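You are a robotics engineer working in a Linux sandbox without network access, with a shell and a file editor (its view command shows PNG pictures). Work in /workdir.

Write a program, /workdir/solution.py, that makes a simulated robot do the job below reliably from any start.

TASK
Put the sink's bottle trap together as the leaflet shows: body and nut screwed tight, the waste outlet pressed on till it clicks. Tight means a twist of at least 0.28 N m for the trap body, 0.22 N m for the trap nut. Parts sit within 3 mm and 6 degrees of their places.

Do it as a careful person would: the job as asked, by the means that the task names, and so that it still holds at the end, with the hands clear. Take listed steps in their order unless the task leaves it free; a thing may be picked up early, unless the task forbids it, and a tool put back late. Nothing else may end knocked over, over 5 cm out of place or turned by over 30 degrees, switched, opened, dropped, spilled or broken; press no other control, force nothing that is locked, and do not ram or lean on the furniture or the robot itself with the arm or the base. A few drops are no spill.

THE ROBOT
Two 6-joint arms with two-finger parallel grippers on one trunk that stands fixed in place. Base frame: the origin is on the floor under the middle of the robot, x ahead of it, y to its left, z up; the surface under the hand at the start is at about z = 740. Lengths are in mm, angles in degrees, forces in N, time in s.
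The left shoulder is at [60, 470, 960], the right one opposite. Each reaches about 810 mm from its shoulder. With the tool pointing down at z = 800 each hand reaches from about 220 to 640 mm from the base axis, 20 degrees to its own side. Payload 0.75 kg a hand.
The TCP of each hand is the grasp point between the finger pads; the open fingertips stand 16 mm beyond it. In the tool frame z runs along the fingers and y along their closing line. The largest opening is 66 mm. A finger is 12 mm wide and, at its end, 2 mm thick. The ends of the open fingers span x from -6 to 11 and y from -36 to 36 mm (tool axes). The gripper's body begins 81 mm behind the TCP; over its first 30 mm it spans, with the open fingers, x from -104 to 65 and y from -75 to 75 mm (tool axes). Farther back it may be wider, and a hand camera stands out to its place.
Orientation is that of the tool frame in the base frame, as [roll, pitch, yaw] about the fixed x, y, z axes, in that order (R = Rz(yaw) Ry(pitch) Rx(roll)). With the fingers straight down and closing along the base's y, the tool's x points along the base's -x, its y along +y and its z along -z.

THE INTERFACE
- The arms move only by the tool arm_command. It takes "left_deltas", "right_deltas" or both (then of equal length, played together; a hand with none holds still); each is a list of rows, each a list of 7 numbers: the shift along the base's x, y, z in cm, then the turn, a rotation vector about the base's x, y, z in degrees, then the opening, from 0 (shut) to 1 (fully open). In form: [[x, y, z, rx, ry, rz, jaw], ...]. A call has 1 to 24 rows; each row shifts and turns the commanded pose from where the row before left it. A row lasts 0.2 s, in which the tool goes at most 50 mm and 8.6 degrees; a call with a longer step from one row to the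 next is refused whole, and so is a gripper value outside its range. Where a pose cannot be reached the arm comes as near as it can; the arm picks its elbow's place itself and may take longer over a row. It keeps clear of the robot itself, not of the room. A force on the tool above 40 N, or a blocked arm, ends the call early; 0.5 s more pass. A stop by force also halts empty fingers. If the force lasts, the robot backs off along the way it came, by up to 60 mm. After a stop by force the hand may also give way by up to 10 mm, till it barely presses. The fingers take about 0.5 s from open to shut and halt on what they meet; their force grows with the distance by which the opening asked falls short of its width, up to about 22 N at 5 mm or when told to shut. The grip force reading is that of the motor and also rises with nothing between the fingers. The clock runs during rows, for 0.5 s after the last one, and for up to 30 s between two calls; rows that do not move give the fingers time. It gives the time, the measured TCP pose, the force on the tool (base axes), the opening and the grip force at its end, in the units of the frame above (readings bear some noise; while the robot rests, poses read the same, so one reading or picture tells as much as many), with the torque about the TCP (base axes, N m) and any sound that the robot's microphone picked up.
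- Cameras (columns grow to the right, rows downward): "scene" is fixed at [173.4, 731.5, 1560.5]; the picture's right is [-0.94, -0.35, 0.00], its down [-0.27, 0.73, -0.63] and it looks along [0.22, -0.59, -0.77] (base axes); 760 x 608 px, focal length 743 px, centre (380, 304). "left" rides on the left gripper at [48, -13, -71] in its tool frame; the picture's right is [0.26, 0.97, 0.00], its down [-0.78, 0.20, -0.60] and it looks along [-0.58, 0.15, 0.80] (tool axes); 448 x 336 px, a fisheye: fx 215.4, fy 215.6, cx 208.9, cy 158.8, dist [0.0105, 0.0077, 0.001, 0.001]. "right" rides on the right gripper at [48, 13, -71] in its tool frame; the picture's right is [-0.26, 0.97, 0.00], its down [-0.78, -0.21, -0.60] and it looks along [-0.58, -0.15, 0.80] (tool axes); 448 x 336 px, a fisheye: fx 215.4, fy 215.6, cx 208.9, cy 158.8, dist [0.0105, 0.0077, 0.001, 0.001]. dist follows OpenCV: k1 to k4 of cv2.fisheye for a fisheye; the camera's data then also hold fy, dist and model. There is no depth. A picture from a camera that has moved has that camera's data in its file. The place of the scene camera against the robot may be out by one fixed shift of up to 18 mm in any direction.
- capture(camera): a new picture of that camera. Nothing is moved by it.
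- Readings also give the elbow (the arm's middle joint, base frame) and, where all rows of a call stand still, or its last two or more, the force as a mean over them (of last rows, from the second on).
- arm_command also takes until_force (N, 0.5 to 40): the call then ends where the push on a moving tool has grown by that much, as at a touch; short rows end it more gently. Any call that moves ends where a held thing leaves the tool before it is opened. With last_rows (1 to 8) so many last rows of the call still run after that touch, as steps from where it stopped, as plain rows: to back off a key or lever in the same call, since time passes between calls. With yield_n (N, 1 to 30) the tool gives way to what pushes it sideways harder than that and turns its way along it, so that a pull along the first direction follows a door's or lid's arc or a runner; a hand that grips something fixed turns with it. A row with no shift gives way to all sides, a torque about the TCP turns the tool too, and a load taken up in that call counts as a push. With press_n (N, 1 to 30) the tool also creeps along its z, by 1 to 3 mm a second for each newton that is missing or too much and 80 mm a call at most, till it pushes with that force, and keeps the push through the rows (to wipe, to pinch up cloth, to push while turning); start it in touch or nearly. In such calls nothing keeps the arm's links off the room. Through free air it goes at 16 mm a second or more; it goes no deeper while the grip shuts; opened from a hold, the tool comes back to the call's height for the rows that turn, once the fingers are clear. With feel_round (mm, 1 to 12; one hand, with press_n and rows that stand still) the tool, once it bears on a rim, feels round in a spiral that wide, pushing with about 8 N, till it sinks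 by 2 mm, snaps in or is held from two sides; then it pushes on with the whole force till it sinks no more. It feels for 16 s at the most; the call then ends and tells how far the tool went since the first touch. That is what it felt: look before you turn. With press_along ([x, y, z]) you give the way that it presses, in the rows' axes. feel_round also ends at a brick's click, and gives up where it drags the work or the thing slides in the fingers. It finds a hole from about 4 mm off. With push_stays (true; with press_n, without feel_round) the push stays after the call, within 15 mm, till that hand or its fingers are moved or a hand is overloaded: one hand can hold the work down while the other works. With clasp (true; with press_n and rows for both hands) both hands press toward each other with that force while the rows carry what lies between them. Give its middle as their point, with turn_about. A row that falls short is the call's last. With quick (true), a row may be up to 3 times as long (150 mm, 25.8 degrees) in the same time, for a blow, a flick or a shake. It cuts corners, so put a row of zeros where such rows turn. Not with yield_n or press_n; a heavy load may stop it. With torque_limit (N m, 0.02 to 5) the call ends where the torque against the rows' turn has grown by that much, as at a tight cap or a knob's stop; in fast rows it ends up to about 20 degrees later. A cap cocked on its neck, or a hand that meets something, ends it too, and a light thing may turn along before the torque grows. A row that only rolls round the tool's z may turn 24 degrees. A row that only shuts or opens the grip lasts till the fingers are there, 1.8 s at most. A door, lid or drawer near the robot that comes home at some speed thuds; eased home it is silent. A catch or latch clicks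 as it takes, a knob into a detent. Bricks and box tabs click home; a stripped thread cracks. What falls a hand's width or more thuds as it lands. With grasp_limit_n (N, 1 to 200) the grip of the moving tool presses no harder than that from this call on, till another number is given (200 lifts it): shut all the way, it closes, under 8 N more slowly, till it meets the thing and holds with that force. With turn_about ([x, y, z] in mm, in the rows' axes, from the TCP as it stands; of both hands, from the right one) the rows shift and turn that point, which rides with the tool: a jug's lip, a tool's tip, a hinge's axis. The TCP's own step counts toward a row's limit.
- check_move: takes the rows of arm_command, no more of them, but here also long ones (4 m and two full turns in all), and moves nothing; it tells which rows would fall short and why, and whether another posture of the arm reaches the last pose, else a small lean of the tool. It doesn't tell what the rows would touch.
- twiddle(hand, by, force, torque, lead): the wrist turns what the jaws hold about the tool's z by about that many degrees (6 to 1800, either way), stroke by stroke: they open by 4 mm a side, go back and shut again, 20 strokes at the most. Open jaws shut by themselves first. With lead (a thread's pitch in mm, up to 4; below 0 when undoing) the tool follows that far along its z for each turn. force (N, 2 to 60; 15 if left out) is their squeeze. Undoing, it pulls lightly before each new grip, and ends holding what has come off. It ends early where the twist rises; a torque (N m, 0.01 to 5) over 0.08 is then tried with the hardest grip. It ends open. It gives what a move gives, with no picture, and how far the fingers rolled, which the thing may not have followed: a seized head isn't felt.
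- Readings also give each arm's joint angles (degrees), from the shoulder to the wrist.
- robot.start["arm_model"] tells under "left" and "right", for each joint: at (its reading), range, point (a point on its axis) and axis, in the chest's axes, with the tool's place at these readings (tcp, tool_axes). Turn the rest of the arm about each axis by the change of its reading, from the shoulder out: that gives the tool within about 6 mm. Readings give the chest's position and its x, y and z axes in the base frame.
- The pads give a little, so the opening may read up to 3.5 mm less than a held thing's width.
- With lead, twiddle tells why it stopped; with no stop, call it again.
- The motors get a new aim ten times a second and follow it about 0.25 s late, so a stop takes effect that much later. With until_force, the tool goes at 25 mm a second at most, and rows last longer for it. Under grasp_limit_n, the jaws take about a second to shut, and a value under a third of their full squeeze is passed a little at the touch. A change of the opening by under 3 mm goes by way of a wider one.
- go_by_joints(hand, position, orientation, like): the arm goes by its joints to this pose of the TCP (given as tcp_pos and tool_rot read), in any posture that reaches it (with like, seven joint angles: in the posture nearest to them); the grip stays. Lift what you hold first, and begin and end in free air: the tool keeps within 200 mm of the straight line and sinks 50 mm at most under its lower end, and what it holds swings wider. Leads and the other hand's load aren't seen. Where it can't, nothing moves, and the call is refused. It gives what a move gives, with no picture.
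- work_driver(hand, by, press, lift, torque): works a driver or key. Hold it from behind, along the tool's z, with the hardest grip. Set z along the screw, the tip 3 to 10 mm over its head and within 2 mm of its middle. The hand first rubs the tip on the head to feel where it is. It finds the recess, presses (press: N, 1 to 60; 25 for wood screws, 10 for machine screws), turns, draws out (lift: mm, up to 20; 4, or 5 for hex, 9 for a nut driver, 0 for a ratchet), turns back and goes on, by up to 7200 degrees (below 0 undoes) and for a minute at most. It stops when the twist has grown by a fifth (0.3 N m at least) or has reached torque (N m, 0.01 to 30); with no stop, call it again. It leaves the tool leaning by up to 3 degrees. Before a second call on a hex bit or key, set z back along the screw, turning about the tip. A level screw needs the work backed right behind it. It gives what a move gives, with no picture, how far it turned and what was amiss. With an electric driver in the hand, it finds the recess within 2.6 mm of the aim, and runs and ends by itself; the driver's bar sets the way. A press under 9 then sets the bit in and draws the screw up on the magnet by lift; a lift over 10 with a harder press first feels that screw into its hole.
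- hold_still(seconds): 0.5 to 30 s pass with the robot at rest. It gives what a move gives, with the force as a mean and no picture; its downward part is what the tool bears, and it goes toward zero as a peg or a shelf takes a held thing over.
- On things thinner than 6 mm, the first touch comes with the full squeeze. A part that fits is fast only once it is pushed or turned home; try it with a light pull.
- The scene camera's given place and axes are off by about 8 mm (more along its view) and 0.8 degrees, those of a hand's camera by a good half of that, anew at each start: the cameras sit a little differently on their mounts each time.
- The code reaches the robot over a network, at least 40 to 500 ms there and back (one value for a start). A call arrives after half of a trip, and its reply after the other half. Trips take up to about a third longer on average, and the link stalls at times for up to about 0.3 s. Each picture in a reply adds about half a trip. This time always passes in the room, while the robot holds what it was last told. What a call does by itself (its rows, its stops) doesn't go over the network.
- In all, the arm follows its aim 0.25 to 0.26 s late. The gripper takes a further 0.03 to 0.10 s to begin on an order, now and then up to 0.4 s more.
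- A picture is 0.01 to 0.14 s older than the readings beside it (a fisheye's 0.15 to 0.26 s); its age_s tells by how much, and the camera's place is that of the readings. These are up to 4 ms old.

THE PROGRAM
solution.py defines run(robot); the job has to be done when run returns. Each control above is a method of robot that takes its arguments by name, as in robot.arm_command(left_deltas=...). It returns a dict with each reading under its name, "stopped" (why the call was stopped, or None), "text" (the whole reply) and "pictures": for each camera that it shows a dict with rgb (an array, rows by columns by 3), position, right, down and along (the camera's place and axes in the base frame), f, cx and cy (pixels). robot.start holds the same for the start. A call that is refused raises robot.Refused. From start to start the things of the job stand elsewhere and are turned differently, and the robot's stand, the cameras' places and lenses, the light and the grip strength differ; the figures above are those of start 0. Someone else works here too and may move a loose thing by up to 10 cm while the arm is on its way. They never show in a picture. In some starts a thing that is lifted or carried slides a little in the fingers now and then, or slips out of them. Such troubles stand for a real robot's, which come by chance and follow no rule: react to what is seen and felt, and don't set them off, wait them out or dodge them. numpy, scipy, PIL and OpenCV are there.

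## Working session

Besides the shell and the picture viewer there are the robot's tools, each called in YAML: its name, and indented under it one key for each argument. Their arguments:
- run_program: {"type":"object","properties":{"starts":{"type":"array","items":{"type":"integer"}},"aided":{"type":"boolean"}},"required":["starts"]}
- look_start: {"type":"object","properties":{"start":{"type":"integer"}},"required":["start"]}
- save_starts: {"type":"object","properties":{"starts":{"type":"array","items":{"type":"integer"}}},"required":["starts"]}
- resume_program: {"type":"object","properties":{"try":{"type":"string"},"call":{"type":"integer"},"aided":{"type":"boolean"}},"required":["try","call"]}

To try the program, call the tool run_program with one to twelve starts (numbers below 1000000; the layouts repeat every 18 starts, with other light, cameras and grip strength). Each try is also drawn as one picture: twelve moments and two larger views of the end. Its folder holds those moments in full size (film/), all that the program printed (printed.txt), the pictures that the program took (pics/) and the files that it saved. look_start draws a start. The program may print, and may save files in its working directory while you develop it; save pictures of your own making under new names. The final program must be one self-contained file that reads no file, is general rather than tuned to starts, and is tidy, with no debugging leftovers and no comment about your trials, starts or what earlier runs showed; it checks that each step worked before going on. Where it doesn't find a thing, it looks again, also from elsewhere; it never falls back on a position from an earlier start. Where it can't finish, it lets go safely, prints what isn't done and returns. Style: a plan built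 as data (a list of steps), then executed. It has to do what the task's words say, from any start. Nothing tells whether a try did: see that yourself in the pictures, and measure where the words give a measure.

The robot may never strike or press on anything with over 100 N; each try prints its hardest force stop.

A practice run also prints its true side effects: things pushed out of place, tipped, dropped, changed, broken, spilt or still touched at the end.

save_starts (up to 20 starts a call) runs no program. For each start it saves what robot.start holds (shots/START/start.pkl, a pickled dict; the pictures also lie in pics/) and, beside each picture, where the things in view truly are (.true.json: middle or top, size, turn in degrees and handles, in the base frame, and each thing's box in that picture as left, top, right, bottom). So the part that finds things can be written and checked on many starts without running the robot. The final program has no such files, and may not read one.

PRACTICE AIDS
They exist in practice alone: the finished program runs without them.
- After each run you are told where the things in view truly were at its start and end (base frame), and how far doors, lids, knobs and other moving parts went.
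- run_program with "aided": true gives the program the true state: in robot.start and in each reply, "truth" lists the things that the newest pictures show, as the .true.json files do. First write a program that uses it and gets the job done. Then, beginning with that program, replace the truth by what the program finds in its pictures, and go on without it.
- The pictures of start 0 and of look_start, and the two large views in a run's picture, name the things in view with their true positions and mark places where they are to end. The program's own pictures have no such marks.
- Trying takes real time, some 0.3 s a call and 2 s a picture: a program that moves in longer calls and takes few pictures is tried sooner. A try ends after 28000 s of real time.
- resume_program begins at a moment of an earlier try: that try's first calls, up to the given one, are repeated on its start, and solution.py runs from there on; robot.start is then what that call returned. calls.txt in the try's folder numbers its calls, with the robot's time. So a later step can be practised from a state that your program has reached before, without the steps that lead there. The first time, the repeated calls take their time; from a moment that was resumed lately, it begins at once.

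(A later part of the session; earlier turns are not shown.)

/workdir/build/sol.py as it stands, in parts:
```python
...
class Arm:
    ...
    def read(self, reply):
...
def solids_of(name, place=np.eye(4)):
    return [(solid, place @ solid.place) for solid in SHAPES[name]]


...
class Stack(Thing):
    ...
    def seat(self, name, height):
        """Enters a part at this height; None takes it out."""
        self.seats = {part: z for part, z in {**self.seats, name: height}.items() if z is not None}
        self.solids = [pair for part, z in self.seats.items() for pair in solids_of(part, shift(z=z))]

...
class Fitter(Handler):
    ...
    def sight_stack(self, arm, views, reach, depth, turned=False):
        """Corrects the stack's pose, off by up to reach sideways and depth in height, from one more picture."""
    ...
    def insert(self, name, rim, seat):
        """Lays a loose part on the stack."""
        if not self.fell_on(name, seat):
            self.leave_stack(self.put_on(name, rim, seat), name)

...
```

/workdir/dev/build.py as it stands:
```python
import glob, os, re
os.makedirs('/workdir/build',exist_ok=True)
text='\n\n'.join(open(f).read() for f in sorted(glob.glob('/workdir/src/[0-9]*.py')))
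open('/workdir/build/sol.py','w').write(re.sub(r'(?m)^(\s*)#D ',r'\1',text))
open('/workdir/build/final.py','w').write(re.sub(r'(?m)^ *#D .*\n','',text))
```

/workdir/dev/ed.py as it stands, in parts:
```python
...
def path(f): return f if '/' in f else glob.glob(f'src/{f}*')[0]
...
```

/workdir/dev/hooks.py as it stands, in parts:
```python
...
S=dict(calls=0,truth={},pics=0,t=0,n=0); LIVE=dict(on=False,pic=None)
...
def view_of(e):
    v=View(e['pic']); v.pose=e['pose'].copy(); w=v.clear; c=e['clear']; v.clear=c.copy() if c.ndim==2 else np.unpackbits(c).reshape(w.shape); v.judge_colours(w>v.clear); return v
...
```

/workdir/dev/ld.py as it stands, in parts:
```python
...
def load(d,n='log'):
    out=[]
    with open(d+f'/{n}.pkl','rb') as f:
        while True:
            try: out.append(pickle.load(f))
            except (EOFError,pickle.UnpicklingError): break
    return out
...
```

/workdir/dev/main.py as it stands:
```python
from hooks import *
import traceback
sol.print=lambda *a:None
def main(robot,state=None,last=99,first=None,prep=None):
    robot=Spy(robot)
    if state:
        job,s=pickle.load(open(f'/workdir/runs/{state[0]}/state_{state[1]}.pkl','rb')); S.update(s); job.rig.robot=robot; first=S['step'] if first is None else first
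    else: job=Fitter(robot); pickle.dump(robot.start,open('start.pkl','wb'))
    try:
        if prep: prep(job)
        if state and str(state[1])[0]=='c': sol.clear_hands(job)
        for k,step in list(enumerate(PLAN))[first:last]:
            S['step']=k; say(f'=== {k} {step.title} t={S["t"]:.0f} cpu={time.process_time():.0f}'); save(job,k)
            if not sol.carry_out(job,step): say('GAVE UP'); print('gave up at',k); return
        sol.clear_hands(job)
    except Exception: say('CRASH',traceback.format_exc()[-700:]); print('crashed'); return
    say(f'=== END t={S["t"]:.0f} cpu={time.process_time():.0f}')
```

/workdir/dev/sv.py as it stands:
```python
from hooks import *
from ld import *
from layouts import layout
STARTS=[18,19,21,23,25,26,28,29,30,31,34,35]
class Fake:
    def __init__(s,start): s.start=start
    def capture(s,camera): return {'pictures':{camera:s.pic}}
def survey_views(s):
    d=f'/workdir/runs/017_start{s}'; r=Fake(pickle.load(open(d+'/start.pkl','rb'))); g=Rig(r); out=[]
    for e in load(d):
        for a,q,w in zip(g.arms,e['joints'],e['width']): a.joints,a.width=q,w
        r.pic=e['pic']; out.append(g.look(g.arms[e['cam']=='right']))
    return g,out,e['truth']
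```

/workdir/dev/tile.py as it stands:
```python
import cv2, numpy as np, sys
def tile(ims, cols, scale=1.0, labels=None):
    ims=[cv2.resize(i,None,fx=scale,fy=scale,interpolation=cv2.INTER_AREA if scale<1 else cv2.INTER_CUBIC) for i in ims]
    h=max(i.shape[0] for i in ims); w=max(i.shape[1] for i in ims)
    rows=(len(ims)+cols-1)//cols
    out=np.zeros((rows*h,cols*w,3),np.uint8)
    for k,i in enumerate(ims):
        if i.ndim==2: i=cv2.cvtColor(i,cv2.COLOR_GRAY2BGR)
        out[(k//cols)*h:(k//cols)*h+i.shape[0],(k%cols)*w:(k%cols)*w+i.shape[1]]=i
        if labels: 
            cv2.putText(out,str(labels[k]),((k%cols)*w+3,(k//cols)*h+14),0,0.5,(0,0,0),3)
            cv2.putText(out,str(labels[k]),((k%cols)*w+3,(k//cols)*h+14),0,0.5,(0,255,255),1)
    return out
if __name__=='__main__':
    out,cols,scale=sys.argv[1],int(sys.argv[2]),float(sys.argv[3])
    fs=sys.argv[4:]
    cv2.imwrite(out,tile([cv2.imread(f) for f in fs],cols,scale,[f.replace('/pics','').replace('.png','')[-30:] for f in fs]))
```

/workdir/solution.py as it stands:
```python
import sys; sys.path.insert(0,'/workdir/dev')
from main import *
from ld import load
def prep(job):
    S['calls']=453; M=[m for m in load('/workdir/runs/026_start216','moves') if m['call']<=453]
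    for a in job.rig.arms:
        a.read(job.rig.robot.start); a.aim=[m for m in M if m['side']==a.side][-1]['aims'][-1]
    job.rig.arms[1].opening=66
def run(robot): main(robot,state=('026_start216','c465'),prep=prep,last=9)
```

```bash
cd /workdir && cat dev/hooks.py | head -80; ls runs/027_start216/pics | head -30; cat src/40_vision.py
```

```text
import os; os.environ['OPENBLAS_NUM_THREADS']='1'
import sys, pickle, time; sys.path[:0]=['/workdir/build','/workdir/dev']
import sol; from sol import *
cv2.setNumThreads(1); np.set_printoptions(suppress=True,linewidth=200,precision=1,legacy="1.25")
S=dict(calls=0,truth={},pics=0,t=0,n=0); LIVE=dict(on=False,pic=None)
def say(*a):
    if not LIVE['on']: return LIVE.get('quiet') or print(*a)
    with open('dbg.txt','a') as f: print(f"[{S['calls']}]",*a,file=f)
SKIP=('left_','right_','chest','left joints','right joints','text','truth','pictures','time_s','taken','stops so far','stopped in')
class Spy:
    def __init__(s,r):
        s._r=r; s.start=r.start; s.Refused=r.Refused; s._note(r.start); LIVE['on']=True
    def _note(s,r):
        for t in r.get('truth',[]):
            k=t['name'].split()[-1]+('' if 'tray' not in t['name'] else 'L' if min(t['size'][:2])>180 else 'R'); S['truth'][k]=dict(t,call=S['calls'])
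    def __getattr__(s,n):
        if n.startswith('__'): raise AttributeError(n)
        def f(**kw):
            r=getattr(s._r,n)(**kw); S['calls']+=1; s._note(r); S['t']=r.get('time_s',S['t'])
            x={k:v for k,v in r.items() if not k.startswith(SKIP) and v}
            if n=='check_move':
                if 'every row is in reach' not in r['text']: say('  CHECK',r['text'][:200].replace('\n',' '))
            elif x: say('  REPLY',n,x)
            if n=='capture': LIVE['pic']=r['pictures'][kw['camera']]
            with open('calls.pkl','ab') as fh: pickle.dump((S['calls'],n,kw,{k:v for k,v in r.items() if k!='pictures'}),fh)
            return r
        return f
def keep(rig,v):
    if not LIVE['on']: return
    with open('log.pkl','ab') as f: pickle.dump(dict(pic=LIVE['pic'],pose=v.pose,clear=np.packbits(v.clear),cam=v.arm.side,call=S['calls'],truth=dict(S['truth']),joints=[a.joints for a in rig.arms],width=[a.width for a in rig.arms],tool=v.arm.pose,grip=v.arm.grip,load=v.arm.load),f)
def save(job,name):
    r=job.rig.robot; job.rig.robot=None; pickle.dump((job,dict(S)),open(f'state_{name}.pkl','wb')); job.rig.robot=r
def draw(view,things,others=(),scale=3,size=None,center=None):
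    im=cv2.resize(np.ascontiguousarray(np.clip(view.image[...,2::-1],0,255).astype(np.uint8)),None,fx=scale,fy=scale,interpolation=cv2.INTER_CUBIC); al=[]
    for th,c in zip(things,[(0,255,0),(255,0,255),(0,255,255),(255,255,0)]*4):
        uv=view.edges(th,[*things,*others],3).pixels; al.append(uv)
        for u in np.round((uv+.5)*scale-1).astype(int): im[max(u[1],0):u[1]+2,max(u[0],0):u[0]+2]=c
    if size:
        al=np.vstack(al+[np.zeros((0,2))]); c=view.pixels(center) if center is not None else (al.min(0)+al.max(0))/2 if len(al) else view.centre
        im=cv2.getRectSubPix(im,(size,size),tuple(np.round(c*scale)+.5))
    return np.ascontiguousarray(im[::-1,::-1])
def pic(tag,view,things,k=0):
    if LIVE['on']:
        im=draw(view,things,scale=2,size=400); cv2.putText(im,f"{S['calls']} {tag}",(4,16),0,.55,(0,255,255),2); cv2.imwrite(f"v{S['calls']-k:04d}.jpg",im)
def tr(*ns):
    return ' | '.join(f"{n} {np.array(t['centre'][:2])} z{t['foot_top_z'][0]:.0f} yaw{t['yaw']:.0f} t{t['tilt']}"+'(old)'*(t.get('call',0)<S['calls']) for n in ns if (t:=S['truth'].get(n)))
def true_pose(n,truth=None):
    t=(truth or S['truth'])[n]; return shift(*t['centre'][:2],t['foot_top_z'][0])@turn(z=t['yaw'])@shift(-14.5*(n=='body'))
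def err(n,p):
    if n not in S['truth'] or p is None: return ''
    T=true_pose(n); return f"err {p-T[:3,3]}" if p.ndim==1 else f"err {p[:3,3]-T[:3,3]} tilt {swing(UP,p[:3,2])[:2]}"+(f" yaw {wrap(bearing(p[:,0])-bearing(T[:,0])):.0f}" if n=='body' else '')
def view_of(e):
    v=View(e['pic']); v.pose=e['pose'].copy(); w=v.clear; c=e['clear']; v.clear=c.copy() if c.ndim==2 else np.unpackbits(c).reshape(w.shape); v.judge_colours(w>v.clear); return v
def moves(a,q0,aims,a0):
    with open('moves.pkl','ab') as f: pickle.dump(dict(call=S['calls'],side=a.side,by=sys._getframe(2).f_code.co_name,a0=a0,q0=q0,aims=np.array(aims),q=a.joints,sag=a.sag.copy(),F=a.force,load=a.load is not None),f)
def rel(job,arm):
    n=next((n for n,t in job.bench.parts.items() if t is arm.load),None)
    return true_pose(n)[:3,3]-true_pose('cup')[:3,3] if n in S['truth'] and 'cup' in S['truth'] else ''
for _k in 'rel moves say keep save pic tr err S true_pose'.split(): setattr(sol,_k,globals()[_k])
505_left.json
505_left.png
506_left.json
506_left.png
515_left.json
515_left.png
519_left.json
519_left.png
530_left.json
530_left.png
540_left.json
540_left.png
551_left.json
551_left.png
562_left.json
562_left.png
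573_left.json
573_left.png
# ---------------------------------------------------------------- pictures

# Straight edges of a finger: two ends (y from the pad), the way out of the finger, sample count.
FINGER_EDGES = [
    ((-1.24, 0.03, 15.19), (-23.43, 6.12, -46.85), (-1, 0, 0), 30),
    ((-1.10, -0.03, 15.50), (5.73, 0.04, 15.89), (0, -1, 0.3), 8),
    ((8.50, 1.95, 16.38), (14.31, 14.09, -12.23), (1, 0, 0), 24),
    ((5.87, 2.79, -16.94), (9.98, 6.45, -42.21), (-1, 0, 0), 12),
    ((10.42, 6.47, -43.59), (19.18, 7.41, -52.94), (0, 0, -1), 8),
    ((-0.92, 7.21, -56.17), (15.72, 7.78, -56.00), (0, 0, 1), 8),
    ((-18.25, 7.62, -59.65), (-18.25, 7.62, -65.49), (-1, 0, 0), 4),
]
# Corners of the convex pieces of a finger.
FINGER_PIECES = [
    [(-1.2, 0, 15.6), (7.5, 0, 16), (8.5, 2, 16.4), (-1.2, 2, 15.6),
     (-26.5, 7, -56), (-20, 25, -56), (21, 26, -44), (19, 6.5, -44)],
    [(x, y, z) for x, z in ((19, -42), (26.5, -49), (27, -57), (19, -62)) for y in (7, 25)],
    [(x, y, z) for x in (-18.3, 21) for y in (7.6, 25) for z in (-50, -68)],
]
WOOD, BLUE, REDNESS = 0.11, -0.07, 0.07
Edges = namedtuple("Edges", "points pixels normals steps weights")


def on_finger(points, width, sign):
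    return (np.asarray(points, float) + (0, width / 2, 0)) * (1, sign, 1)


def sample(image, pixels, mode=cv2.INTER_LINEAR):
    pixels = pixels.astype(np.float32)
    return cv2.remap(image, pixels[..., 0], pixels[..., 1], mode, borderMode=cv2.BORDER_CONSTANT)


class View:
    """A hand camera's picture with the camera's pose."""

    def __init__(self, picture):
        self.focal = np.array([picture["f"], picture["fy"]])
        self.centre = np.array([picture["cx"], picture["cy"]])
        self.lens = np.r_[np.asarray(picture["dist"])[::-1], 1.0]
        axes = np.array([picture["right"], picture["down"], picture["along"]]).T
        self.pose = shift(*picture["position"]) @ turn(*turn_of(axes))
        self.arm = self.joints = self.warmth = self.redness = None
        self.around = []
        smooth = cv2.GaussianBlur(picture["rgb"].astype(np.float32), (0, 0), 0.6)
        self.image = np.dstack([smooth, smooth.min(2)])
        rows, columns = smooth.shape[:2]
        v, u = np.mgrid[:rows, :columns]
        inside = (u > 1) & (v > 1) & (u < columns - 2) & (v < rows - 2)
        self.clear = np.uint8(inside & (np.hypot(u - self.centre[0], v - self.centre[1]) < 1.12 * self.focal[0]))

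    def project(self, points):
        """Pixels of points given in the camera's frame."""
        off = np.maximum(np.hypot(points[..., 0], points[..., 1]), 1e-9)
        angle = np.arctan2(off, points[..., 2])
        return self.centre + self.focal * points[..., :2] * (angle * np.polyval(self.lens, angle ** 2) / off)[..., None]

    def pixels(self, points):
        return self.project(apply(inv(self.pose), points))

    def shows(self, pixels):
        return sample(self.clear, pixels, cv2.INTER_NEAREST) > 0

    def hide(self, corners, margin=2):
        """Marks what a convex body covers as unusable."""
        share = np.linspace(0, 1, 7)[:, None, None, None]
        points = apply(inv(self.pose), (corners[:, None] * share + corners[None] * (1 - share)).reshape(-1, 3))
        points = points[unit(points)[:, 2] > 0.2]
        if len(points) > 2:
            hull = cv2.convexHull(np.round(self.project(points)).astype(np.int32))
            cv2.fillConvexPoly(self.clear, hull, 0)
            cv2.polylines(self.clear, [hull], True, 0, 2 * margin)

    def judge_colours(self, grey):
        """Brightens shadows, and measures warmth and redness with the pixels marked in grey taken as neutral."""
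        rgb = self.image[..., :3] + 1
        light, share = (cv2.GaussianBlur(a * self.clear, (0, 0), 35) for a in (rgb.mean(2), np.float32(1)))
        self.image *= np.clip(110 * (share + 0.01) / (light + 1.1), 1, 2.5)[..., None]
        rgb = rgb / np.median(rgb[grey] / rgb[grey].mean(1, keepdims=True), 0)
        self.warmth, self.redness = (rgb @ np.float32(mix) / (rgb.sum(2) + 30) for mix in ((1, 0, -1), (1, -2, 1)))

    def normals(self, points, tangents, outward):
        """Pixels of edge points (camera's frame) and the picture's directions across the edge."""
        pixels = self.project(points)
        along = unit(self.project(points + 0.1 * tangents) - pixels)
        across = np.stack([-along[:, 1], along[:, 0]], 1)
        return pixels, across * np.sign((across * (self.project(points + 0.1 * outward) - pixels)).sum(1))[:, None]

    def edges(self, thing, others=(), gap=2.5):
        """The edges of a thing that this view should show, about gap pixels apart."""
        to_camera = inv(self.pose)
        own = thing.placed(to_camera)
        lines = []
        for solid, pose in own:
            spacing = gap * norm(on_axis(pose, solid.middle)) / self.focal[0]
            points, tangents, weights = solid.lines(inv(pose)[:3, 3], spacing)
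            lines.append(np.c_[apply(pose, points), tangents @ pose[:3, :3].T, weights])
        lines = np.vstack(lines)
        lines = lines[self.shows(self.project(lines[None, :, :3]))[0]]
        points, tangents, weights = lines[:, :3], lines[:, 3:6], lines[:, 6]
        side, distance = unit(np.cross(points, tangents)), norm(points, axis=1)
        beside = [points + side * s for s in (-0.03, 0.03, -0.005 * distance[:, None], 0.005 * distance[:, None])]
        scene = own + [pair for other in (*others, *self.around) if other is not thing
                       for pair in other.placed(to_camera)]
        depth, stuff = (a.reshape(4, -1) for a in first_hit(scene, unit(np.vstack(beside))))
        weights = np.where(stuff[0] != stuff[1], 1.0, 0.5 * weights)
        keep = ((depth[:2].max(0) > distance - 0.7) & (stuff[:2] == stuff[2:]).all(0) & stuff[:2].any(0)
                & (weights > FAINT))
        pixels, normals = self.normals(points[keep], tangents[keep], side[keep])
        steps = COLOUR_STEPS[stuff[0], stuff[1]]
        against_room = unit(points) @ self.pose[2, :3] > -0.65
        steps[against_room & (stuff[:2].max(0) == WHITE)] = 0
        return Edges(apply(inv(thing.pose) @ self.pose, points[keep]), pixels, normals, steps[keep], weights[keep])

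    def contrast(self, pixels, normals, steps, span, mode=cv2.INTER_LINEAR):
        """The colour step across edges: signed where its kind is known, else its size."""
        step = sample(self.image, pixels + span * normals, mode) - sample(self.image, pixels - span * normals, mode)
        size = np.sqrt((step[..., :3] ** 2).mean(-1))
        return np.where(steps.any(-1), (step * steps).sum(-1), 0.8 * size) * self.shows(pixels)

    def match(self, edges, reach):
        """For each edge point, how far along its normal the picture's edge lies, and how sure that is."""
        offsets = np.arange(-2.2 * reach - 0.8, 2.2 * reach + 0.81, 0.4)
        normals = edges.normals[:, None]
        spots = edges.pixels[:, None] + normals * offsets[:, None]
        step = np.maximum(self.contrast(spots, normals, edges.steps[:, None], 0.8, cv2.INTER_CUBIC), 0)
        inner, usable = step[:, 1:-1], self.shows(spots)
        peak = (inner >= step[:, :-2]) & (inner > step[:, 2:]) & usable[:, :-2] & usable[:, 2:]
        sure = peak * inner / (inner + 12)
        best = (sure * np.exp(-0.5 * (offsets[1:-1] / reach) ** 2)).argmax(1)
        row = np.arange(len(best))
        a, b, c = step[row, best], step[row, best + 1], step[row, best + 2]
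        between = np.clip(0.5 * (a - c) / np.minimum(a - 2 * b + c, -1e-6), -0.5, 0.5)
        return offsets[best + 1] + 0.4 * between, sure[row, best]


def grid(*spans):
    """All points of a box; each span is (half size, spacing)."""
    axes = [np.arange(-(half // step), half // step + 1) * float(step) for half, step in spans]
    return np.stack(np.meshgrid(*axes, indexing="ij"), -1).reshape(-1, len(spans))


def find_mount(view, tool, width):
    """The camera's pose in the tool frame, from the outline of the open fingers; and how well it fits."""
    lines = np.vstack([np.c_[on_finger(np.linspace(a, b, count), width, sign),
                             np.tile(np.r_[np.subtract(b, a), out] * (1, sign, 1, 1, sign, 1), (count, 1))]
                       for sign in (1, -1) for a, b, out, count in FINGER_EDGES])
    points, tangents, outward = lines[:, :3], unit(lines[:, 3:6]), lines[:, 6:]
    given = inv(tool) @ view.pose

    def mount(x):
        return nudged(given, x, given[:3, 3])

    def edges(x):
        axes = mount(x)[:3, :3]
        pixels, normals = view.normals(apply(inv(mount(x)), points), tangents @ axes, outward @ axes)
        return Edges(points, pixels, normals, np.tile(COLOUR_STEPS[BLACK, AIR], (len(points), 1)), None)

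    first = edges(np.zeros(6))
    shifts = grid((14, 1), (14, 1), (14, 2))
    spots = view.project(apply(inv(given), points[None, ::2] - shifts[:, None]))
    score = np.clip(view.contrast(spots, first.normals[::2], first.steps[::2], 3.0), -15, 40).sum(1)
    x = np.r_[0, 0, 0, shifts[score.argmax()]]
    for reach in (3, 2, 1.5, 1):
        now = edges(x)
        offset, sure = view.match(now, reach)
        seen = now.pixels + now.normals * offset[:, None]
        x, _ = solve(lambda x: (((view.project(apply(inv(mount(x)), points)) - seen) * now.normals).sum(1),
                                4 * sure ** 2), x, np.repeat([0.4, 5.0], 3), 0.3 * reach)
    return mount(x), np.mean((np.abs(offset) < 0.8) & (sure > 0.3))


class Thing:
    """A part, or several that sit together, as one rigid shape with a pose."""

    def __init__(self, solids, pose):
        self.solids = solids
        self.pose = pose

    def placed(self, frame):
        return [(solid, frame @ self.pose @ place) for solid, place in self.solids]

    def skin(self):
        return np.vstack([apply(pose, solid.skin) for solid, pose in self.placed(np.eye(4))])

    def lay(self, floor):
        """Lays it, turned as it is, on the floor with its middle over this point."""
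        middle = on_axis(self.pose, self.solids[0][0].middle)
        self.pose = shift(*floor - np.r_[middle[:2], self.skin()[:, 2].min()]) @ self.pose


def solids_of(name, place=np.eye(4)):
    return [(solid, place @ solid.place) for solid in SHAPES[name]]


def search(view, thing, shifts, others=(), span=1.5):
    """How well the thing's edges meet the picture's for each of these shifts (0 to 1)."""
    edges = view.edges(thing, others, 3.0)
    if len(edges.points) < 12:
        return np.zeros(len(shifts))
    points, _, normals, steps, weights = (a[::len(a) // 120 + 1] for a in edges)
    spots = view.pixels(apply(thing.pose, points)[None] + shifts[:, None])
    step = view.contrast(spots, normals, steps, span)
    return np.maximum(step / (np.abs(step) + 20), -0.2) @ weights / weights.sum()


def agreement(view, thing, others=()):
    """The share of the thing's expected edges that the picture bears out, and their number."""
    edges = view.edges(thing, others)
    if len(edges.points) < 12:
        return 0.0, 0.0
    offset, sure = view.match(edges, 2.0)
    found = np.exp(-0.5 * offset ** 2) * np.clip(sure / 0.45, 0, 1) ** 2
    return np.average(found, weights=edges.weights), edges.weights.sum()


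def fit(views, things, free, others=(), reaches=(3, 2, 1.4, 1)):
    """Adjusts poses till the things' edges lie on those in the pictures.

    free lists (thing or view, frame, spread): the turn and shift, in that frame, that each may be off by.
    Returns the covariance of these changes.
    """
    first = [inv(frame) @ item.pose for item, frame, _ in free]
    spread = np.concatenate([s for _, _, s in free]).astype(float)
    x, info = np.zeros(len(spread)), np.diag(spread ** -2.0)

    def place(x):
        for (item, frame, _), pose, change in zip(free, first, x.reshape(-1, 6)):
            item.pose = frame @ shift(*change[3:]) @ turn(*change[:3]) @ pose

    def residuals(x):
        place(x)
        return np.concatenate([((view.project(apply(inv(view.pose) @ thing.pose, edges.points)) - seen)
                                * edges.normals).sum(1) for view, thing, edges, seen in matches]), weights

    for reach in reaches:
        matches, weights = [], np.zeros(0)
        for view in views:
            for thing in things:
                edges = view.edges(thing, [*things, *others])
                if len(edges.points):
                    offset, sure = view.match(edges, reach)
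                    matches.append((view, thing, edges, edges.pixels + edges.normals * offset[:, None]))
                    weights = np.r_[weights, edges.weights * sure ** 2]
        if matches:
            x, info = solve(residuals, x, spread, 0.5 * reach)
            place(x)
    return inv(info)


def locate(view, thing, height, reach, depth, others=()):
    """Moves the thing to where the picture bears it out best, by up to reach sideways and depth in height.

    It may lean a little about the point at this height. Gives the share of its edges that are borne out.
    """
    first, shifts, options = thing.pose, grid((reach, 1), (reach, 1), (0, 1)), []
    for rise in grid((depth, 2))[:, 0]:
        thing.pose = shift(z=rise) @ first
        thing.pose = shift(*shifts[search(view, thing, shifts, others).argmax()]) @ thing.pose
        pivot = shift(*on_axis(thing.pose, height))
        fit([view], [thing], [(thing, pivot, [0.8, 0.8, 6, 5, 5, 0.3])], others, (2, 1.4, 1))
        share = agreement(view, thing, others)[0]
        options.append((share - 0.07 * (rise / max(depth, 6)) ** 2, (share, thing.pose)))
    share, thing.pose = best_of(options)
    return share
```

```bash
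cd /workdir && cat src/50_rig.py; grep -n "def find_spout" -A22 src/45_spotting.py; cat src/30_shapes.py
```

```text
# ---------------------------------------------------------------- the robot

# Boxes round the gripper in the tool frame: rail, fisheye camera, its stalk, camera housing, its bracket, wrist.
HAND_BOXES = [((-18, -75, -111), (20, 75, -70)), ((40, -26, -95), (68, 26, -63)), ((20, -20, -111), (50, 20, -81)),
              ((-110, -23, -145), (-55, 23, -92)), ((-55, -20, -140), (-18, 20, -105)),
              ((-32, -35, -230), (32, 35, -111))]
FINGER_BOXES = [((-6, 0, 2), (11, 8, 16)), ((-12, 1, -14), (15, 15, 2)), ((-19, 3, -34), (19, 22, -14)),
                ((-27, 5, -70), (27, 26, -34))]


def corners_of(box, count=2):
    return np.array(np.meshgrid(*np.linspace(*box, count).T)).reshape(3, -1).T


HAND_POINTS = np.vstack([corners_of(box, 3) for box in HAND_BOXES])


def clearance(tool, opening, obstacles, load=None):
    """The gap that the hand, with a load (points in the tool frame), leaves to these points and to the table."""
    boxes = [on_finger(box, opening, sign) for box in FINGER_BOXES for sign in (1, -1)] + HAND_BOXES
    if load is not None:
        boxes.append((load.min(0), load.max(0)))
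    low, high = np.sort(boxes, 1).transpose(1, 0, 2)
    near = apply(inv(tool), obstacles[norm(obstacles - on_axis(tool, -70), axis=1) < 210])[:, None]
    gaps = norm(np.maximum(0, np.maximum(low - near, near - high)), axis=2)
    return min(gaps.min(initial=60), apply(tool, HAND_POINTS)[:, 2].min() - TABLE - TRAY_FLOOR)


class Rig:
    """The robot with its two arms and their cameras."""

    def __init__(self, robot):
        self.robot = robot
        self.arms = [Arm(self, "left"), Arm(self, "right")]
        self.clicked = False
        for arm in self.arms:
            arm.mount, _ = find_mount(View(robot.start["pictures"][arm.side]), arm.reading, arm.width)

    def other(self, arm):
        return self.arms[arm is self.arms[0]]

    def command(self, arm, rows):
        try:
            reply = self.robot.arm_command(**{arm.side + "_deltas": rows})
        except self.robot.Refused as refusal:
            raise Failed(f"the {arm.side} arm refused a move: {refusal}")
        for each in self.arms:
            each.read(reply)
        self.clicked |= any(sound in str(reply.get("heard")) for sound in ("click", "snap"))
        return reply

    def look(self, arm):
        view = View(self.robot.capture(camera=arm.side)["pictures"][arm.side])
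        view.arm, view.joints, view.pose = arm, arm.joints, arm.pose @ arm.mount
        whole = view.clear.copy()
        for hand in self.arms:
            for piece in FINGER_PIECES:
                for sign in (1, -1):
                    view.hide(apply(hand.pose, on_finger(piece, hand.width, sign)), 2 if hand is arm else 5)
        view.judge_colours(whole > view.clear)
        for box in HAND_BOXES:
            view.hide(apply(self.other(arm).pose, corners_of(box)), 5)
        #D keep(self, view)
        return view
# ---------------------------------------------------------------- shapes of the parts

AIR, WHITE, BLACK, RED, STEEL = range(5)


def colour_steps():
    """The step in (red, green, blue, least of them) that shows going from one stuff to another."""
    grey, white = (1 / 3, 1 / 3, 1 / 3, 0), (0, 0, 0, 1)
    steps = np.zeros((5, 5, 4))
    for a, b, step in [(AIR, WHITE, white), (BLACK, WHITE, white), (RED, WHITE, white), (BLACK, AIR, grey),
                       (BLACK, STEEL, grey), (RED, AIR, (-0.25, 1, 0, 0)), (BLACK, RED, (1, 0, 0, 0))]:
        steps[a, b], steps[b, a] = step, np.negative(step)
    return steps


COLOUR_STEPS = colour_steps()


class Solid:
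    """A solid of revolution.

    Each corner of its profile is (radius, height, stuff of the next side, how plainly the edge shows).
    """

    def __init__(self, profile, place=np.eye(4)):
        self.profile = np.array(profile, float)
        self.place = place
        self.corners = self.profile[:, :2]
        self.sides = np.roll(self.corners, -1, 0) - self.corners
        self.stuff = self.profile[:, 2].astype(int)
        self.radius, self.height = self.corners.max(0)
        self.middle = (self.height + self.corners[:, 1].min()) / 2
        self.bound = np.hypot(self.radius, self.height - self.middle)
        wall = np.vstack([np.linspace(corner, corner + side, int(side[1] / 12) + 2)
                          for corner, side in zip(self.corners, self.sides) if side[1] > 0])
        self.skin = np.array([(r * np.cos(a), r * np.sin(a), z) for r, z in wall for a in np.arange(0, 6.2, np.pi / 6)])

    def hit(self, eye, rays):
        """Distance to the surface and the stuff there along each ray, in the solid's frame."""
        rise = np.where(np.abs(self.sides[:, 1]) < 1e-3, 1e-3, self.sides[:, 1])
        flare = self.sides[:, 0] / rise
        r0, r1 = self.corners[:, 0] + flare * (eye[2] - self.corners[:, 1]), flare * rays[:, 2:]
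        a = (rays[:, :2] ** 2).sum(1)[:, None] - r1 ** 2
        b = (rays[:, :2] @ eye[:2])[:, None] - r0 * r1
        c = eye[:2] @ eye[:2] - r0 ** 2
        with np.errstate(invalid="ignore", divide="ignore"):
            root = np.sqrt(b * b - a * c)
            depth = np.stack([(-b - root) / a, (-b + root) / a])
            share = (eye[2] + depth * rays[:, 2:] - self.corners[:, 1]) / rise
            depth = np.where((share >= 0) & (share <= 1) & (depth > 0), depth, np.inf).min(0)
        return depth.min(1), self.stuff[depth.argmin(1)]

    def lines(self, eye, gap):
        """Points, tangents and weights along the rims and the contours seen from the eye."""
        marks = []
        away = max(np.hypot(eye[0], eye[1]), 1e-6)
        for (r, z, _, weight), (dr, dz) in zip(self.profile, self.sides):
            if weight > 0:
                a = np.linspace(0, 2 * np.pi, int(np.clip(2 * np.pi * r / gap, 12, 120)), endpoint=False)
                c, s, one = np.cos(a), np.sin(a), np.ones_like(a)
                marks.append(np.stack([r * c, r * s, z * one, -s, c, 0 * one, weight * one], 1))
            graze = (r + dr / dz * (eye[2] - z)) / away if dz > 2 else 1.0
            if abs(graze) < 1:
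                count = int(max(1, dz / gap * away / np.hypot(away, eye[2] - z)))
                u, one = (np.arange(count) + 0.5) / count, np.ones(count)
                for a in np.arctan2(eye[1], eye[0]) + np.arccos(graze) * np.array([1, -1]):
                    c, s = np.cos(a) * one, np.sin(a) * one
                    marks.append(np.stack([(r + u * dr) * c, (r + u * dr) * s, z + u * dz,
                                           dr * c, dr * s, dz * one, one], 1))
        marks = np.vstack(marks)
        return marks[:, :3], unit(marks[:, 3:6]), marks[:, 6]


def first_hit(placed, rays):
    """Depth and stuff along camera rays among (solid, pose in the camera's frame) pairs."""
    depth, stuff = np.full(len(rays), np.inf), np.zeros(len(rays), int)
    for solid, pose in placed:
        centre = on_axis(pose, solid.middle)
        near = np.flatnonzero(centre @ centre - (rays @ centre) ** 2 < solid.bound ** 2 + 1)
        if len(near):
            d, s = solid.hit(-pose[:3, 3] @ pose[:3, :3], rays[near] @ pose[:3, :3])
            closer = d < depth[near]
            depth[near[closer]], stuff[near[closer]] = d[closer], s[closer]
    return depth, stuff
```

```bash
cd /workdir && cat src/55_bench.py; cat dev/ld.py | head -20
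```

```text
# ---------------------------------------------------------------- what stands on the table

TRAYS = ((250, 190), (250, 170))
LEAFLET_HEIGHT, LEAFLET_SLOPE = 270.0, 2.8
ROBOT_FRONT = np.array(list(product((60, 115, 168), range(-560, 561, 20), (790, 815, 838))))
SEARCH_ORDER = ("seal", "nut", "cup", "pipe", "body", "washer", "outlet", "sieve")


def disc(size):
    return cv2.getStructuringElement(cv2.MORPH_ELLIPSE, (int(size / CELL) | 1,) * 2)


def cell_of(point):
    cell = np.round((point[:2] - FLOOR[0, 0, :2]) / CELL).astype(int)
    return tuple(np.clip(cell, 0, np.subtract(FLOOR.shape[:2], 1)))


def ground_shares(views):
    """For each cell of the floor, the shares of the pictures that show it as wood and as tray."""
    warmth = np.array([from_above(view, view.warmth, TRAY_RIM / 2) for view in views])
    shown = np.maximum(np.isfinite(warmth).sum(0), 1)
    return (warmth > WOOD).sum(0) / shown, (warmth < BLUE).sum(0) / shown


def find_tray(blue):
    """The corners (column, row) of the tray-sized rectangle that is most blue inside and least so outside."""
    found = []
    for size, angle in product(TRAYS, range(0, 180, 2)):
        pattern = np.zeros((151, 151), np.float32)
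        for border, value in ((24, -1), (0, 1), (-24, 0.1)):
            box = cv2.boxPoints(((75, 75), tuple(np.add(size, border) / CELL), angle))
            cv2.fillConvexPoly(pattern, np.int32(np.round(box)), value)
        _, score, _, middle = cv2.minMaxLoc(cv2.filter2D(np.float32(blue), -1, pattern, borderType=cv2.BORDER_CONSTANT))
        found.append((score / pattern.clip(0).sum(), (middle, tuple(np.divide(size, CELL)), angle)))
    return cv2.boxPoints(max(found)[1])


def find_spout(views, thing, others=()):
    """Turns the thing about its axis till its spout is where the pictures show it."""
    spout = Thing([pair for pair in thing.solids if pair[0] is SHAPES["body"][1]], thing.pose)
    rest = Thing([pair for pair in thing.solids if pair[0] is not SHAPES["body"][1]], thing.pose)

    def score(pose):
        spout.pose = pose
        seen = [agreement(view, spout, [rest, *others]) for view in views]
        return sum((share - 0.25) * np.sqrt(count) for share, count in seen)

    thing.pose = max((thing.pose @ turn(z=angle) for angle in range(0, 360, 4)), key=score)


class Stack(Thing):
    """The cup with the parts that are on it so far."""

    def __init__(self, pose, site):
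        super().__init__([], pose)
        self.site, self.seats, self.fastened = site, {}, {"cup"}
        self.astray = self.in_the_way = False
        self.seat("cup", 0.0)

    def seat(self, name, height):
        """Enters a part at this height; None takes it out."""
        self.seats = {part: z for part, z in {**self.seats, name: height}.items() if z is not None}
        self.solids = [pair for part, z in self.seats.items() for pair in solids_of(part, shift(z=z))]

    def part(self, name):
        return Thing(solids_of(name), self.pose @ shift(z=self.seats[name]))

    @property
    def top(self):
        return max(z + SHAPES[part][0].height for part, z in self.seats.items())


class Bench:
    """The table with its trays, the leaflet, the loose parts and the stack."""

    def __init__(self, views):
        self.parts, self.lost, self.stack = {}, {}, None
        wood, blue = ground_shares(views)
        self.tray = np.zeros(wood.shape, np.uint8)
        self.tray_headings, rims = [], []
        for _ in TRAYS:
            box = find_tray((blue - wood) * (self.tray == 0))
            cv2.fillConvexPoly(self.tray, np.int32(np.round(box)), len(self.tray_headings) + 1)
            corners = np.c_[box[:, ::-1] * CELL, np.full(4, TRAY_RIM)] + FLOOR[0, 0]
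            sides = np.roll(corners, -1, 0) - corners
            self.tray_headings.append(bearing(min(sides, key=norm)))
            rims += [np.linspace(corner, corner + side, 30) for corner, side in zip(corners, sides)]
        bare = cv2.morphologyEx(np.uint8((wood > 0.25) | (self.tray > 0)), cv2.MORPH_OPEN, disc(15))
        self.table = cv2.morphologyEx(np.pad(bare, 50), cv2.MORPH_CLOSE, np.ones((41, 41)))[50:-50, 50:-50]
        behind = (self.table == 0) & (FLOOR[..., 0] > 450)
        height = cv2.dilate(np.cumsum(behind, 0) * CELL * LEAFLET_SLOPE, np.ones((1, 15)))[::2, ::8]
        leaflet = (FLOOR[::2, ::8] + height[..., None] * UP)[(height > 0) & (height < LEAFLET_HEIGHT)]
        self.fixtures = np.vstack([ROBOT_FRONT, leaflet, *rims])

    def floor_at(self, point):
        return np.r_[point[:2], TABLE + TRAY_FLOOR * (self.tray[cell_of(point)] > 0)]

    def level_spots(self, radius):
        """Points of the table and of the trays' floors that are level this far round."""
        level = (cv2.erode(np.uint8(self.tray > 0), disc(2 * radius + 12))
                 | cv2.erode(self.table & (self.tray == 0), disc(2 * radius)))
        return np.array([self.floor_at(point) for point in FLOOR[::4, ::4][level[::4, ::4] > 0]])

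    def inland(self, points):
        """How far these points are from the table's edge."""
        distance = cv2.distanceTransform(self.table, cv2.DIST_L2, 5) * CELL
        return np.array([distance[cell_of(point)] for point in points])

    def things(self, but=None):
        return [thing for thing in (*self.parts.values(), self.stack) if thing not in (None, but)]

    def obstacles(self, but=None):
        return np.vstack([self.fixtures] + [thing.skin() for thing in self.things(but)])

    def skyline(self, but=None):
        """The height that clears the loose parts wherever someone may have put them."""
        return max([TABLE + TRAY_RIM] + [thing.skin()[:, 2].max() for thing in self.parts.values() if thing is not but])

    def lose(self, name, near):
        """Notes that a part's place is no longer known."""
        self.parts.pop(name, None)
        self.lost[name] = self.floor_at(near)

    def free_spots(self, name):
        """Level points where this part can stand well away from the others."""
        spots = self.level_spots(SHAPES[name][0].radius + 8)
        for thing in self.things(self.parts[name]):
            spots = spots[norm(spots[:, None, :2] - thing.skin()[::3, :2], axis=2).min(1) > 75]
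        return spots

    def vacant(self):
        """The cells of the table on which no known thing stands."""
        gaps = [norm(FLOOR[..., :2] - thing.pose[:2, 3], axis=2) for thing in self.things()]
        return self.table * (np.min(gaps, 0, initial=np.inf) > 35)

    def standing_places(self, views, name):
        """(how sure, foot) of the places where the pictures may show the part standing, the surest first."""
        solid = 1.0 if name in ("seal", "washer") else 1.15 - cv2.blur(sum(ground_shares(views)), (13, 13))
        return sorted(candidates(views, name, self.vacant() * solid), key=lambda candidate: -candidate[0])

    def strange_places(self, views):
        """The places where all pictures show something that is neither table nor tray nor a known thing."""
        views = [copy(view) for view in views]
        top = FLOOR[cv2.erode(self.table, disc(20)) > 0]
        for view in views:
            ground = np.zeros_like(view.clear)
            for pixel in view.pixels(top[unit(top - view.pose[:3, 3])[:, 2] < -0.4][::3]):
                cv2.circle(ground, np.int32(pixel), 4, 1, -1)
            view.clear = view.clear & ground
            for thing in self.things():
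                view.hide(thing.skin()[::5])
        warmth = np.array([from_above(view, view.warmth, 20) for view in views])
        strange = ((warmth < WOOD) & (warmth > BLUE)).sum(0) / (np.isfinite(warmth).sum(0) + 0.5)
        here, about = (cv2.GaussianBlur(self.vacant() * strange ** 2, (0, 0), size / CELL) for size in (12, 50))
        score = here - about
        #D say('  strange', [(p[:2], round(score[cell_of(p)], 2)) for p in best_cells(score, 4)]); cv2.imwrite('strange%d.png' % S['calls'], np.uint8(np.dstack([score, strange, self.table * 0.3])[::-1, ::-1] * 255))
        return list(best_cells(score - 0.15, 3))

    def find_standing(self, views):
        """Enters the parts that the pictures plainly show standing."""
        for name in SEARCH_ORDER:
            for sure, foot in self.standing_places(views, name)[:1]:
                #D say('  find', name, '%.2f' % sure, foot, err(name, foot))
                if sure > 0.64:
                    foot = foot + STICKS * UP if name == "seal" else self.floor_at(foot)
                    self.parts[name] = Thing(solids_of(name), shift(*foot))
        if "body" in self.parts:
            body = self.parts["body"]
            find_spout(sorted(views, key=lambda view: norm(on_axis(view.pose, 200) - body.pose[:3, 3]))[:6], body)
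import pickle, numpy as np, cv2, sys
sys.path.insert(0,'/workdir/dev')
from tile import tile
def load(d,n='log'):
    out=[]
    with open(d+f'/{n}.pkl','rb') as f:
        while True:
            try: out.append(pickle.load(f))
            except (EOFError,pickle.UnpicklingError): break
    return out
def bgr(e): return np.ascontiguousarray((e['pic'] if 'pic' in e else e)['rgb'][...,::-1])
def calls(d):
    out={}
    with open(d+'/calls.pkl','rb') as f:
        while True:
            try: c=pickle.load(f); out[c[0]]=c[1:]
            except (EOFError,pickle.UnpicklingError): break
    return out
```

```bash
cd /workdir/dev && cat > /tmp/t.py <<'E'
import sys; sys.path.insert(0,'/workdir/dev')
from hooks import *
from ld import load
import traceback
job,s=pickle.load(open('/workdir/runs/027_start216/state_c469.pkl','rb'))
L=[e for e in load('/workdir/runs/027_start216','log') if e['call']==469]
print(len(L), job.bench.stack.seats, job.bench.stack.fastened, list(job.bench.parts), [(a.load, a.width) for a in job.rig.arms])
v=view_of(L[0]); v.arm=job.rig.arms[0]
job.rig.look=lambda arm:v
try: job.sight_stack(job.rig.arms[0],[],14,6,turned=True)
except Exception: traceback.print_exc()
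E
python3 /tmp/t.py 2>&1 | tail -30
```

```text
Traceback (most recent call last):
  File "/tmp/t.py", line 10, in <module>
    try: job.sight_stack(job.rig.arms[0],[],14,6,turned=True)
         ~~~~~~~~~~~~~~~^^^^^^^^^^^^^^^^^^^^^^^^^^^^^^^^^^^^^
  File "/workdir/build/sol.py", line 1626, in sight_stack
    find_spout([*views, view], stack)
    ~~~~~~~~~~^^^^^^^^^^^^^^^^^^^^^^^
  File "/workdir/build/sol.py", line 1006, in find_spout
    thing.pose = max((thing.pose @ turn(z=angle) for angle in range(0, 360, 4)), key=score)
                 ~~~^^^^^^^^^^^^^^^^^^^^^^^^^^^^^^^^^^^^^^^^^^^^^^^^^^^^^^^^^^^^^^^^^^^^^^^
  File "/workdir/build/sol.py", line 1003, in score
    seen = [agreement(view, spout, [rest, *others]) for view in views]
            ~~~~~~~~~^^^^^^^^^^^^^^^^^^^^^^^^^^^^^^
  File "/workdir/build/sol.py", line 691, in agreement
    edges = view.edges(thing, others)
  File "/workdir/build/sol.py", line 580, in edges
    lines = np.vstack(lines)
ValueError: need at least one array to concatenate
1 {'cup': 0.0, 'seal': 52, 'body': 56, 'pipe': 96, 'washer': 140, 'nut': 129} {'body', 'nut', 'cup'} ['outlet', 'sieve'] [(None, 65.8), (None, 66.0)]
```

```bash
cd /workdir && python3 - <<'E'
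p='dev/main.py'; s=open(p).read()
s=s.replace("first=S['step'] if first is None else first\n","""first=S['step'] if first is None else first
        if job.bench:
            if job.bench.stack: job.bench.stack.seat('cup',0.0)
            for n,t in job.bench.parts.items(): t.solids=solids_of(n)
""")
open(p,'w').write(s)
E
python3 dev/build.py; sed -n 4,12p dev/main.py
```

```text
def main(robot,state=None,last=99,first=None,prep=None):
    robot=Spy(robot)
    if state:
        job,s=pickle.load(open(f'/workdir/runs/{state[0]}/state_{state[1]}.pkl','rb')); S.update(s); job.rig.robot=robot; first=S['step'] if first is None else first
        if job.bench:
            if job.bench.stack: job.bench.stack.seat('cup',0.0)
            for n,t in job.bench.parts.items(): t.solids=solids_of(n)
    else: job=Fitter(robot); pickle.dump(robot.start,open('start.pkl','wb'))
    try:
```

resume_program:
  try: "026_start216"
  call: 453
  aided: true

```text
start 216: the program ran to its end; ended at 909 s after 69 calls; force stops 0; side effects: none; picture: runs/028_start216/film.png
truly, at the start (base frame, mm): trap cup middle [391.0, 164.0, 773.0], turned -10.0 degrees; black trap seal middle [328.0, 378.0, 754.0], turned -81.0 degrees; inlet pipe middle [531.0, 203.0, 790.0], turned 147.0 degrees; red washer middle [274.0, 160.0, 744.0], turned -125.0 degrees; waste sieve middle [518.0, 131.0, 758.0], turned 79.0 degrees; trap body middle [450.0, 327.0, 786.0], turned 83.0 degrees; trap nut middle [331.0, -172.0, 752.0], turned 65.0 degrees; waste outlet middle [322.0, 17.0, 765.0], turned -52.0 degrees; blue tray middle [408.0, -25.0, 746.0], turned -90.0 degrees; blue tray middle [397.0, 353.0, 746.0], turned -81.0 degrees
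truly, at the end (base frame, mm): trap cup middle [392.0, 117.0, 773.0], turned 4.0 degrees; black trap seal middle [392.0, 117.0, 794.0], turned -20.0 degrees; inlet pipe middle [392.0, 117.0, 886.0], turned 158.0 degrees; waste sieve middle [518.0, 131.0, 758.0], turned 79.0 degrees; trap body middle [396.0, 131.0, 838.0], turned 73.0 degrees; trap nut middle [392.0, 117.0, 881.0], turned 24.0 degrees; waste outlet middle [322.0, 17.0, 765.0], turned -52.0 degrees; blue tray middle [397.0, 353.0, 746.0], turned -81.0 degrees; bottle trap leaflet middle [678.0, 355.0, 873.0], turned -88.0 degrees
```

```bash
cd /workdir && grep -v travel runs/028_start216/dbg.txt | cut -c1-200 | grep -v "twist Mz" | head -40; timeout 500 python3 dev/mock.py 0 18 2>&1 | tail -22 | cut -c1-200
```

```text
[456]   slid [  0.3   4.4 -29.9] cup [393. 104.] z740 yaw-159 t0 | nut [393. 104.] z869 yaw-128 t0 | pipe [394. 104.] z880 yaw-6 t2 [397.6 102.9 785.9]
[464]   stack moved [-3.   0.2 -1.5] err [ 3.1 -0.9  1.5] tilt [-0.3 -0.2] q 0.74/258
[465] === 8 tighten the nut t=797 cpu=5
[468]   stack moved [1.2 1.3 0.6] err [5.  0.3 2.1] tilt [-0.3 -0.4] q 0.82/263
[470]   stack moved [-1.4 -0.  -1.1] err [2.7 0.7 0.9] tilt [-0.2 -0.1] q 0.73/267 0.86/258
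[472]   stack moved [ 0.2 -0.8 -0.3] err [ 2.8 -0.1  0.6] tilt [-0.2 -0.1] q 0.74/269 0.85/258 0.75/262
[472]   place outlet [77. 79.  0.] err [ 2.8  0.2 -4. ]
[472]   lift 74 spout err [2.3 0.6 0.6] tilt [-0.2 -0.1] yaw 1
[475]   stack moved [ 0.  -0.1  0.6] err [ 3.1 -0.7  1.2] tilt [-0.3 -0.1] q 0.72/253
[484]     settle 7 [-0.  -0.1 -0.1 -0.3  0.6 -1.6]
[485]   gripped nut 47.3 miss [-0.4 -0.2  0.4]
[492]   stack moved [-5.4 -1.3  3.2] err [-2.   1.4  2.3] tilt [-0.  -0.4] q 0.73/336
[494]   stack moved [-0.4 -1.2  0.4] err [-1.5  1.8  1.7] tilt [ 0.1 -0.7] q 0.73/337 0.80/320
[494]     settle 0 [-0.  -0.1  0.2 -1.1 -1.   0.6]
[495]     settle 0 [ 0.  -0.2  0.2  0.8 -0.2  1. ]
[496]   holder 56.2 [-1.8 -4.1  2.3]
[503]   twisted 0.43 nut [391. 120.] z947 yaw24 t0 | body [395. 133.] z874 yaw72 t0 | cup [391. 120.] z818 yaw4 t0
[516]   stack moved [-0.  -1.5  0.5] err [2.7 1.1 1.7] tilt [-0.2  0.2] q 0.88/257
[522] === END t=909 cpu=10
18 of 18
```

```bash
cd /workdir && python3 dev/build.py && cp build/final.py solution.py && rm -rf src_029 && cp -r src src_029 && python3 -c "
import solution; print(len(open('solution.py').read().splitlines()), [s.title for s in solution.PLAN])" && grep -n "#D\|say(\|open(\|pickle" solution.py | head
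```

```text
1988 ['find the parts', 'stand the cup ready', 'lay the seal on the cup', 'screw the body on', 'tighten the body', 'put the pipe in', 'slide the washer down the pipe', 'screw the nut on', 'tighten the nut', 'press the outlet on', 'put the sieve in']
```

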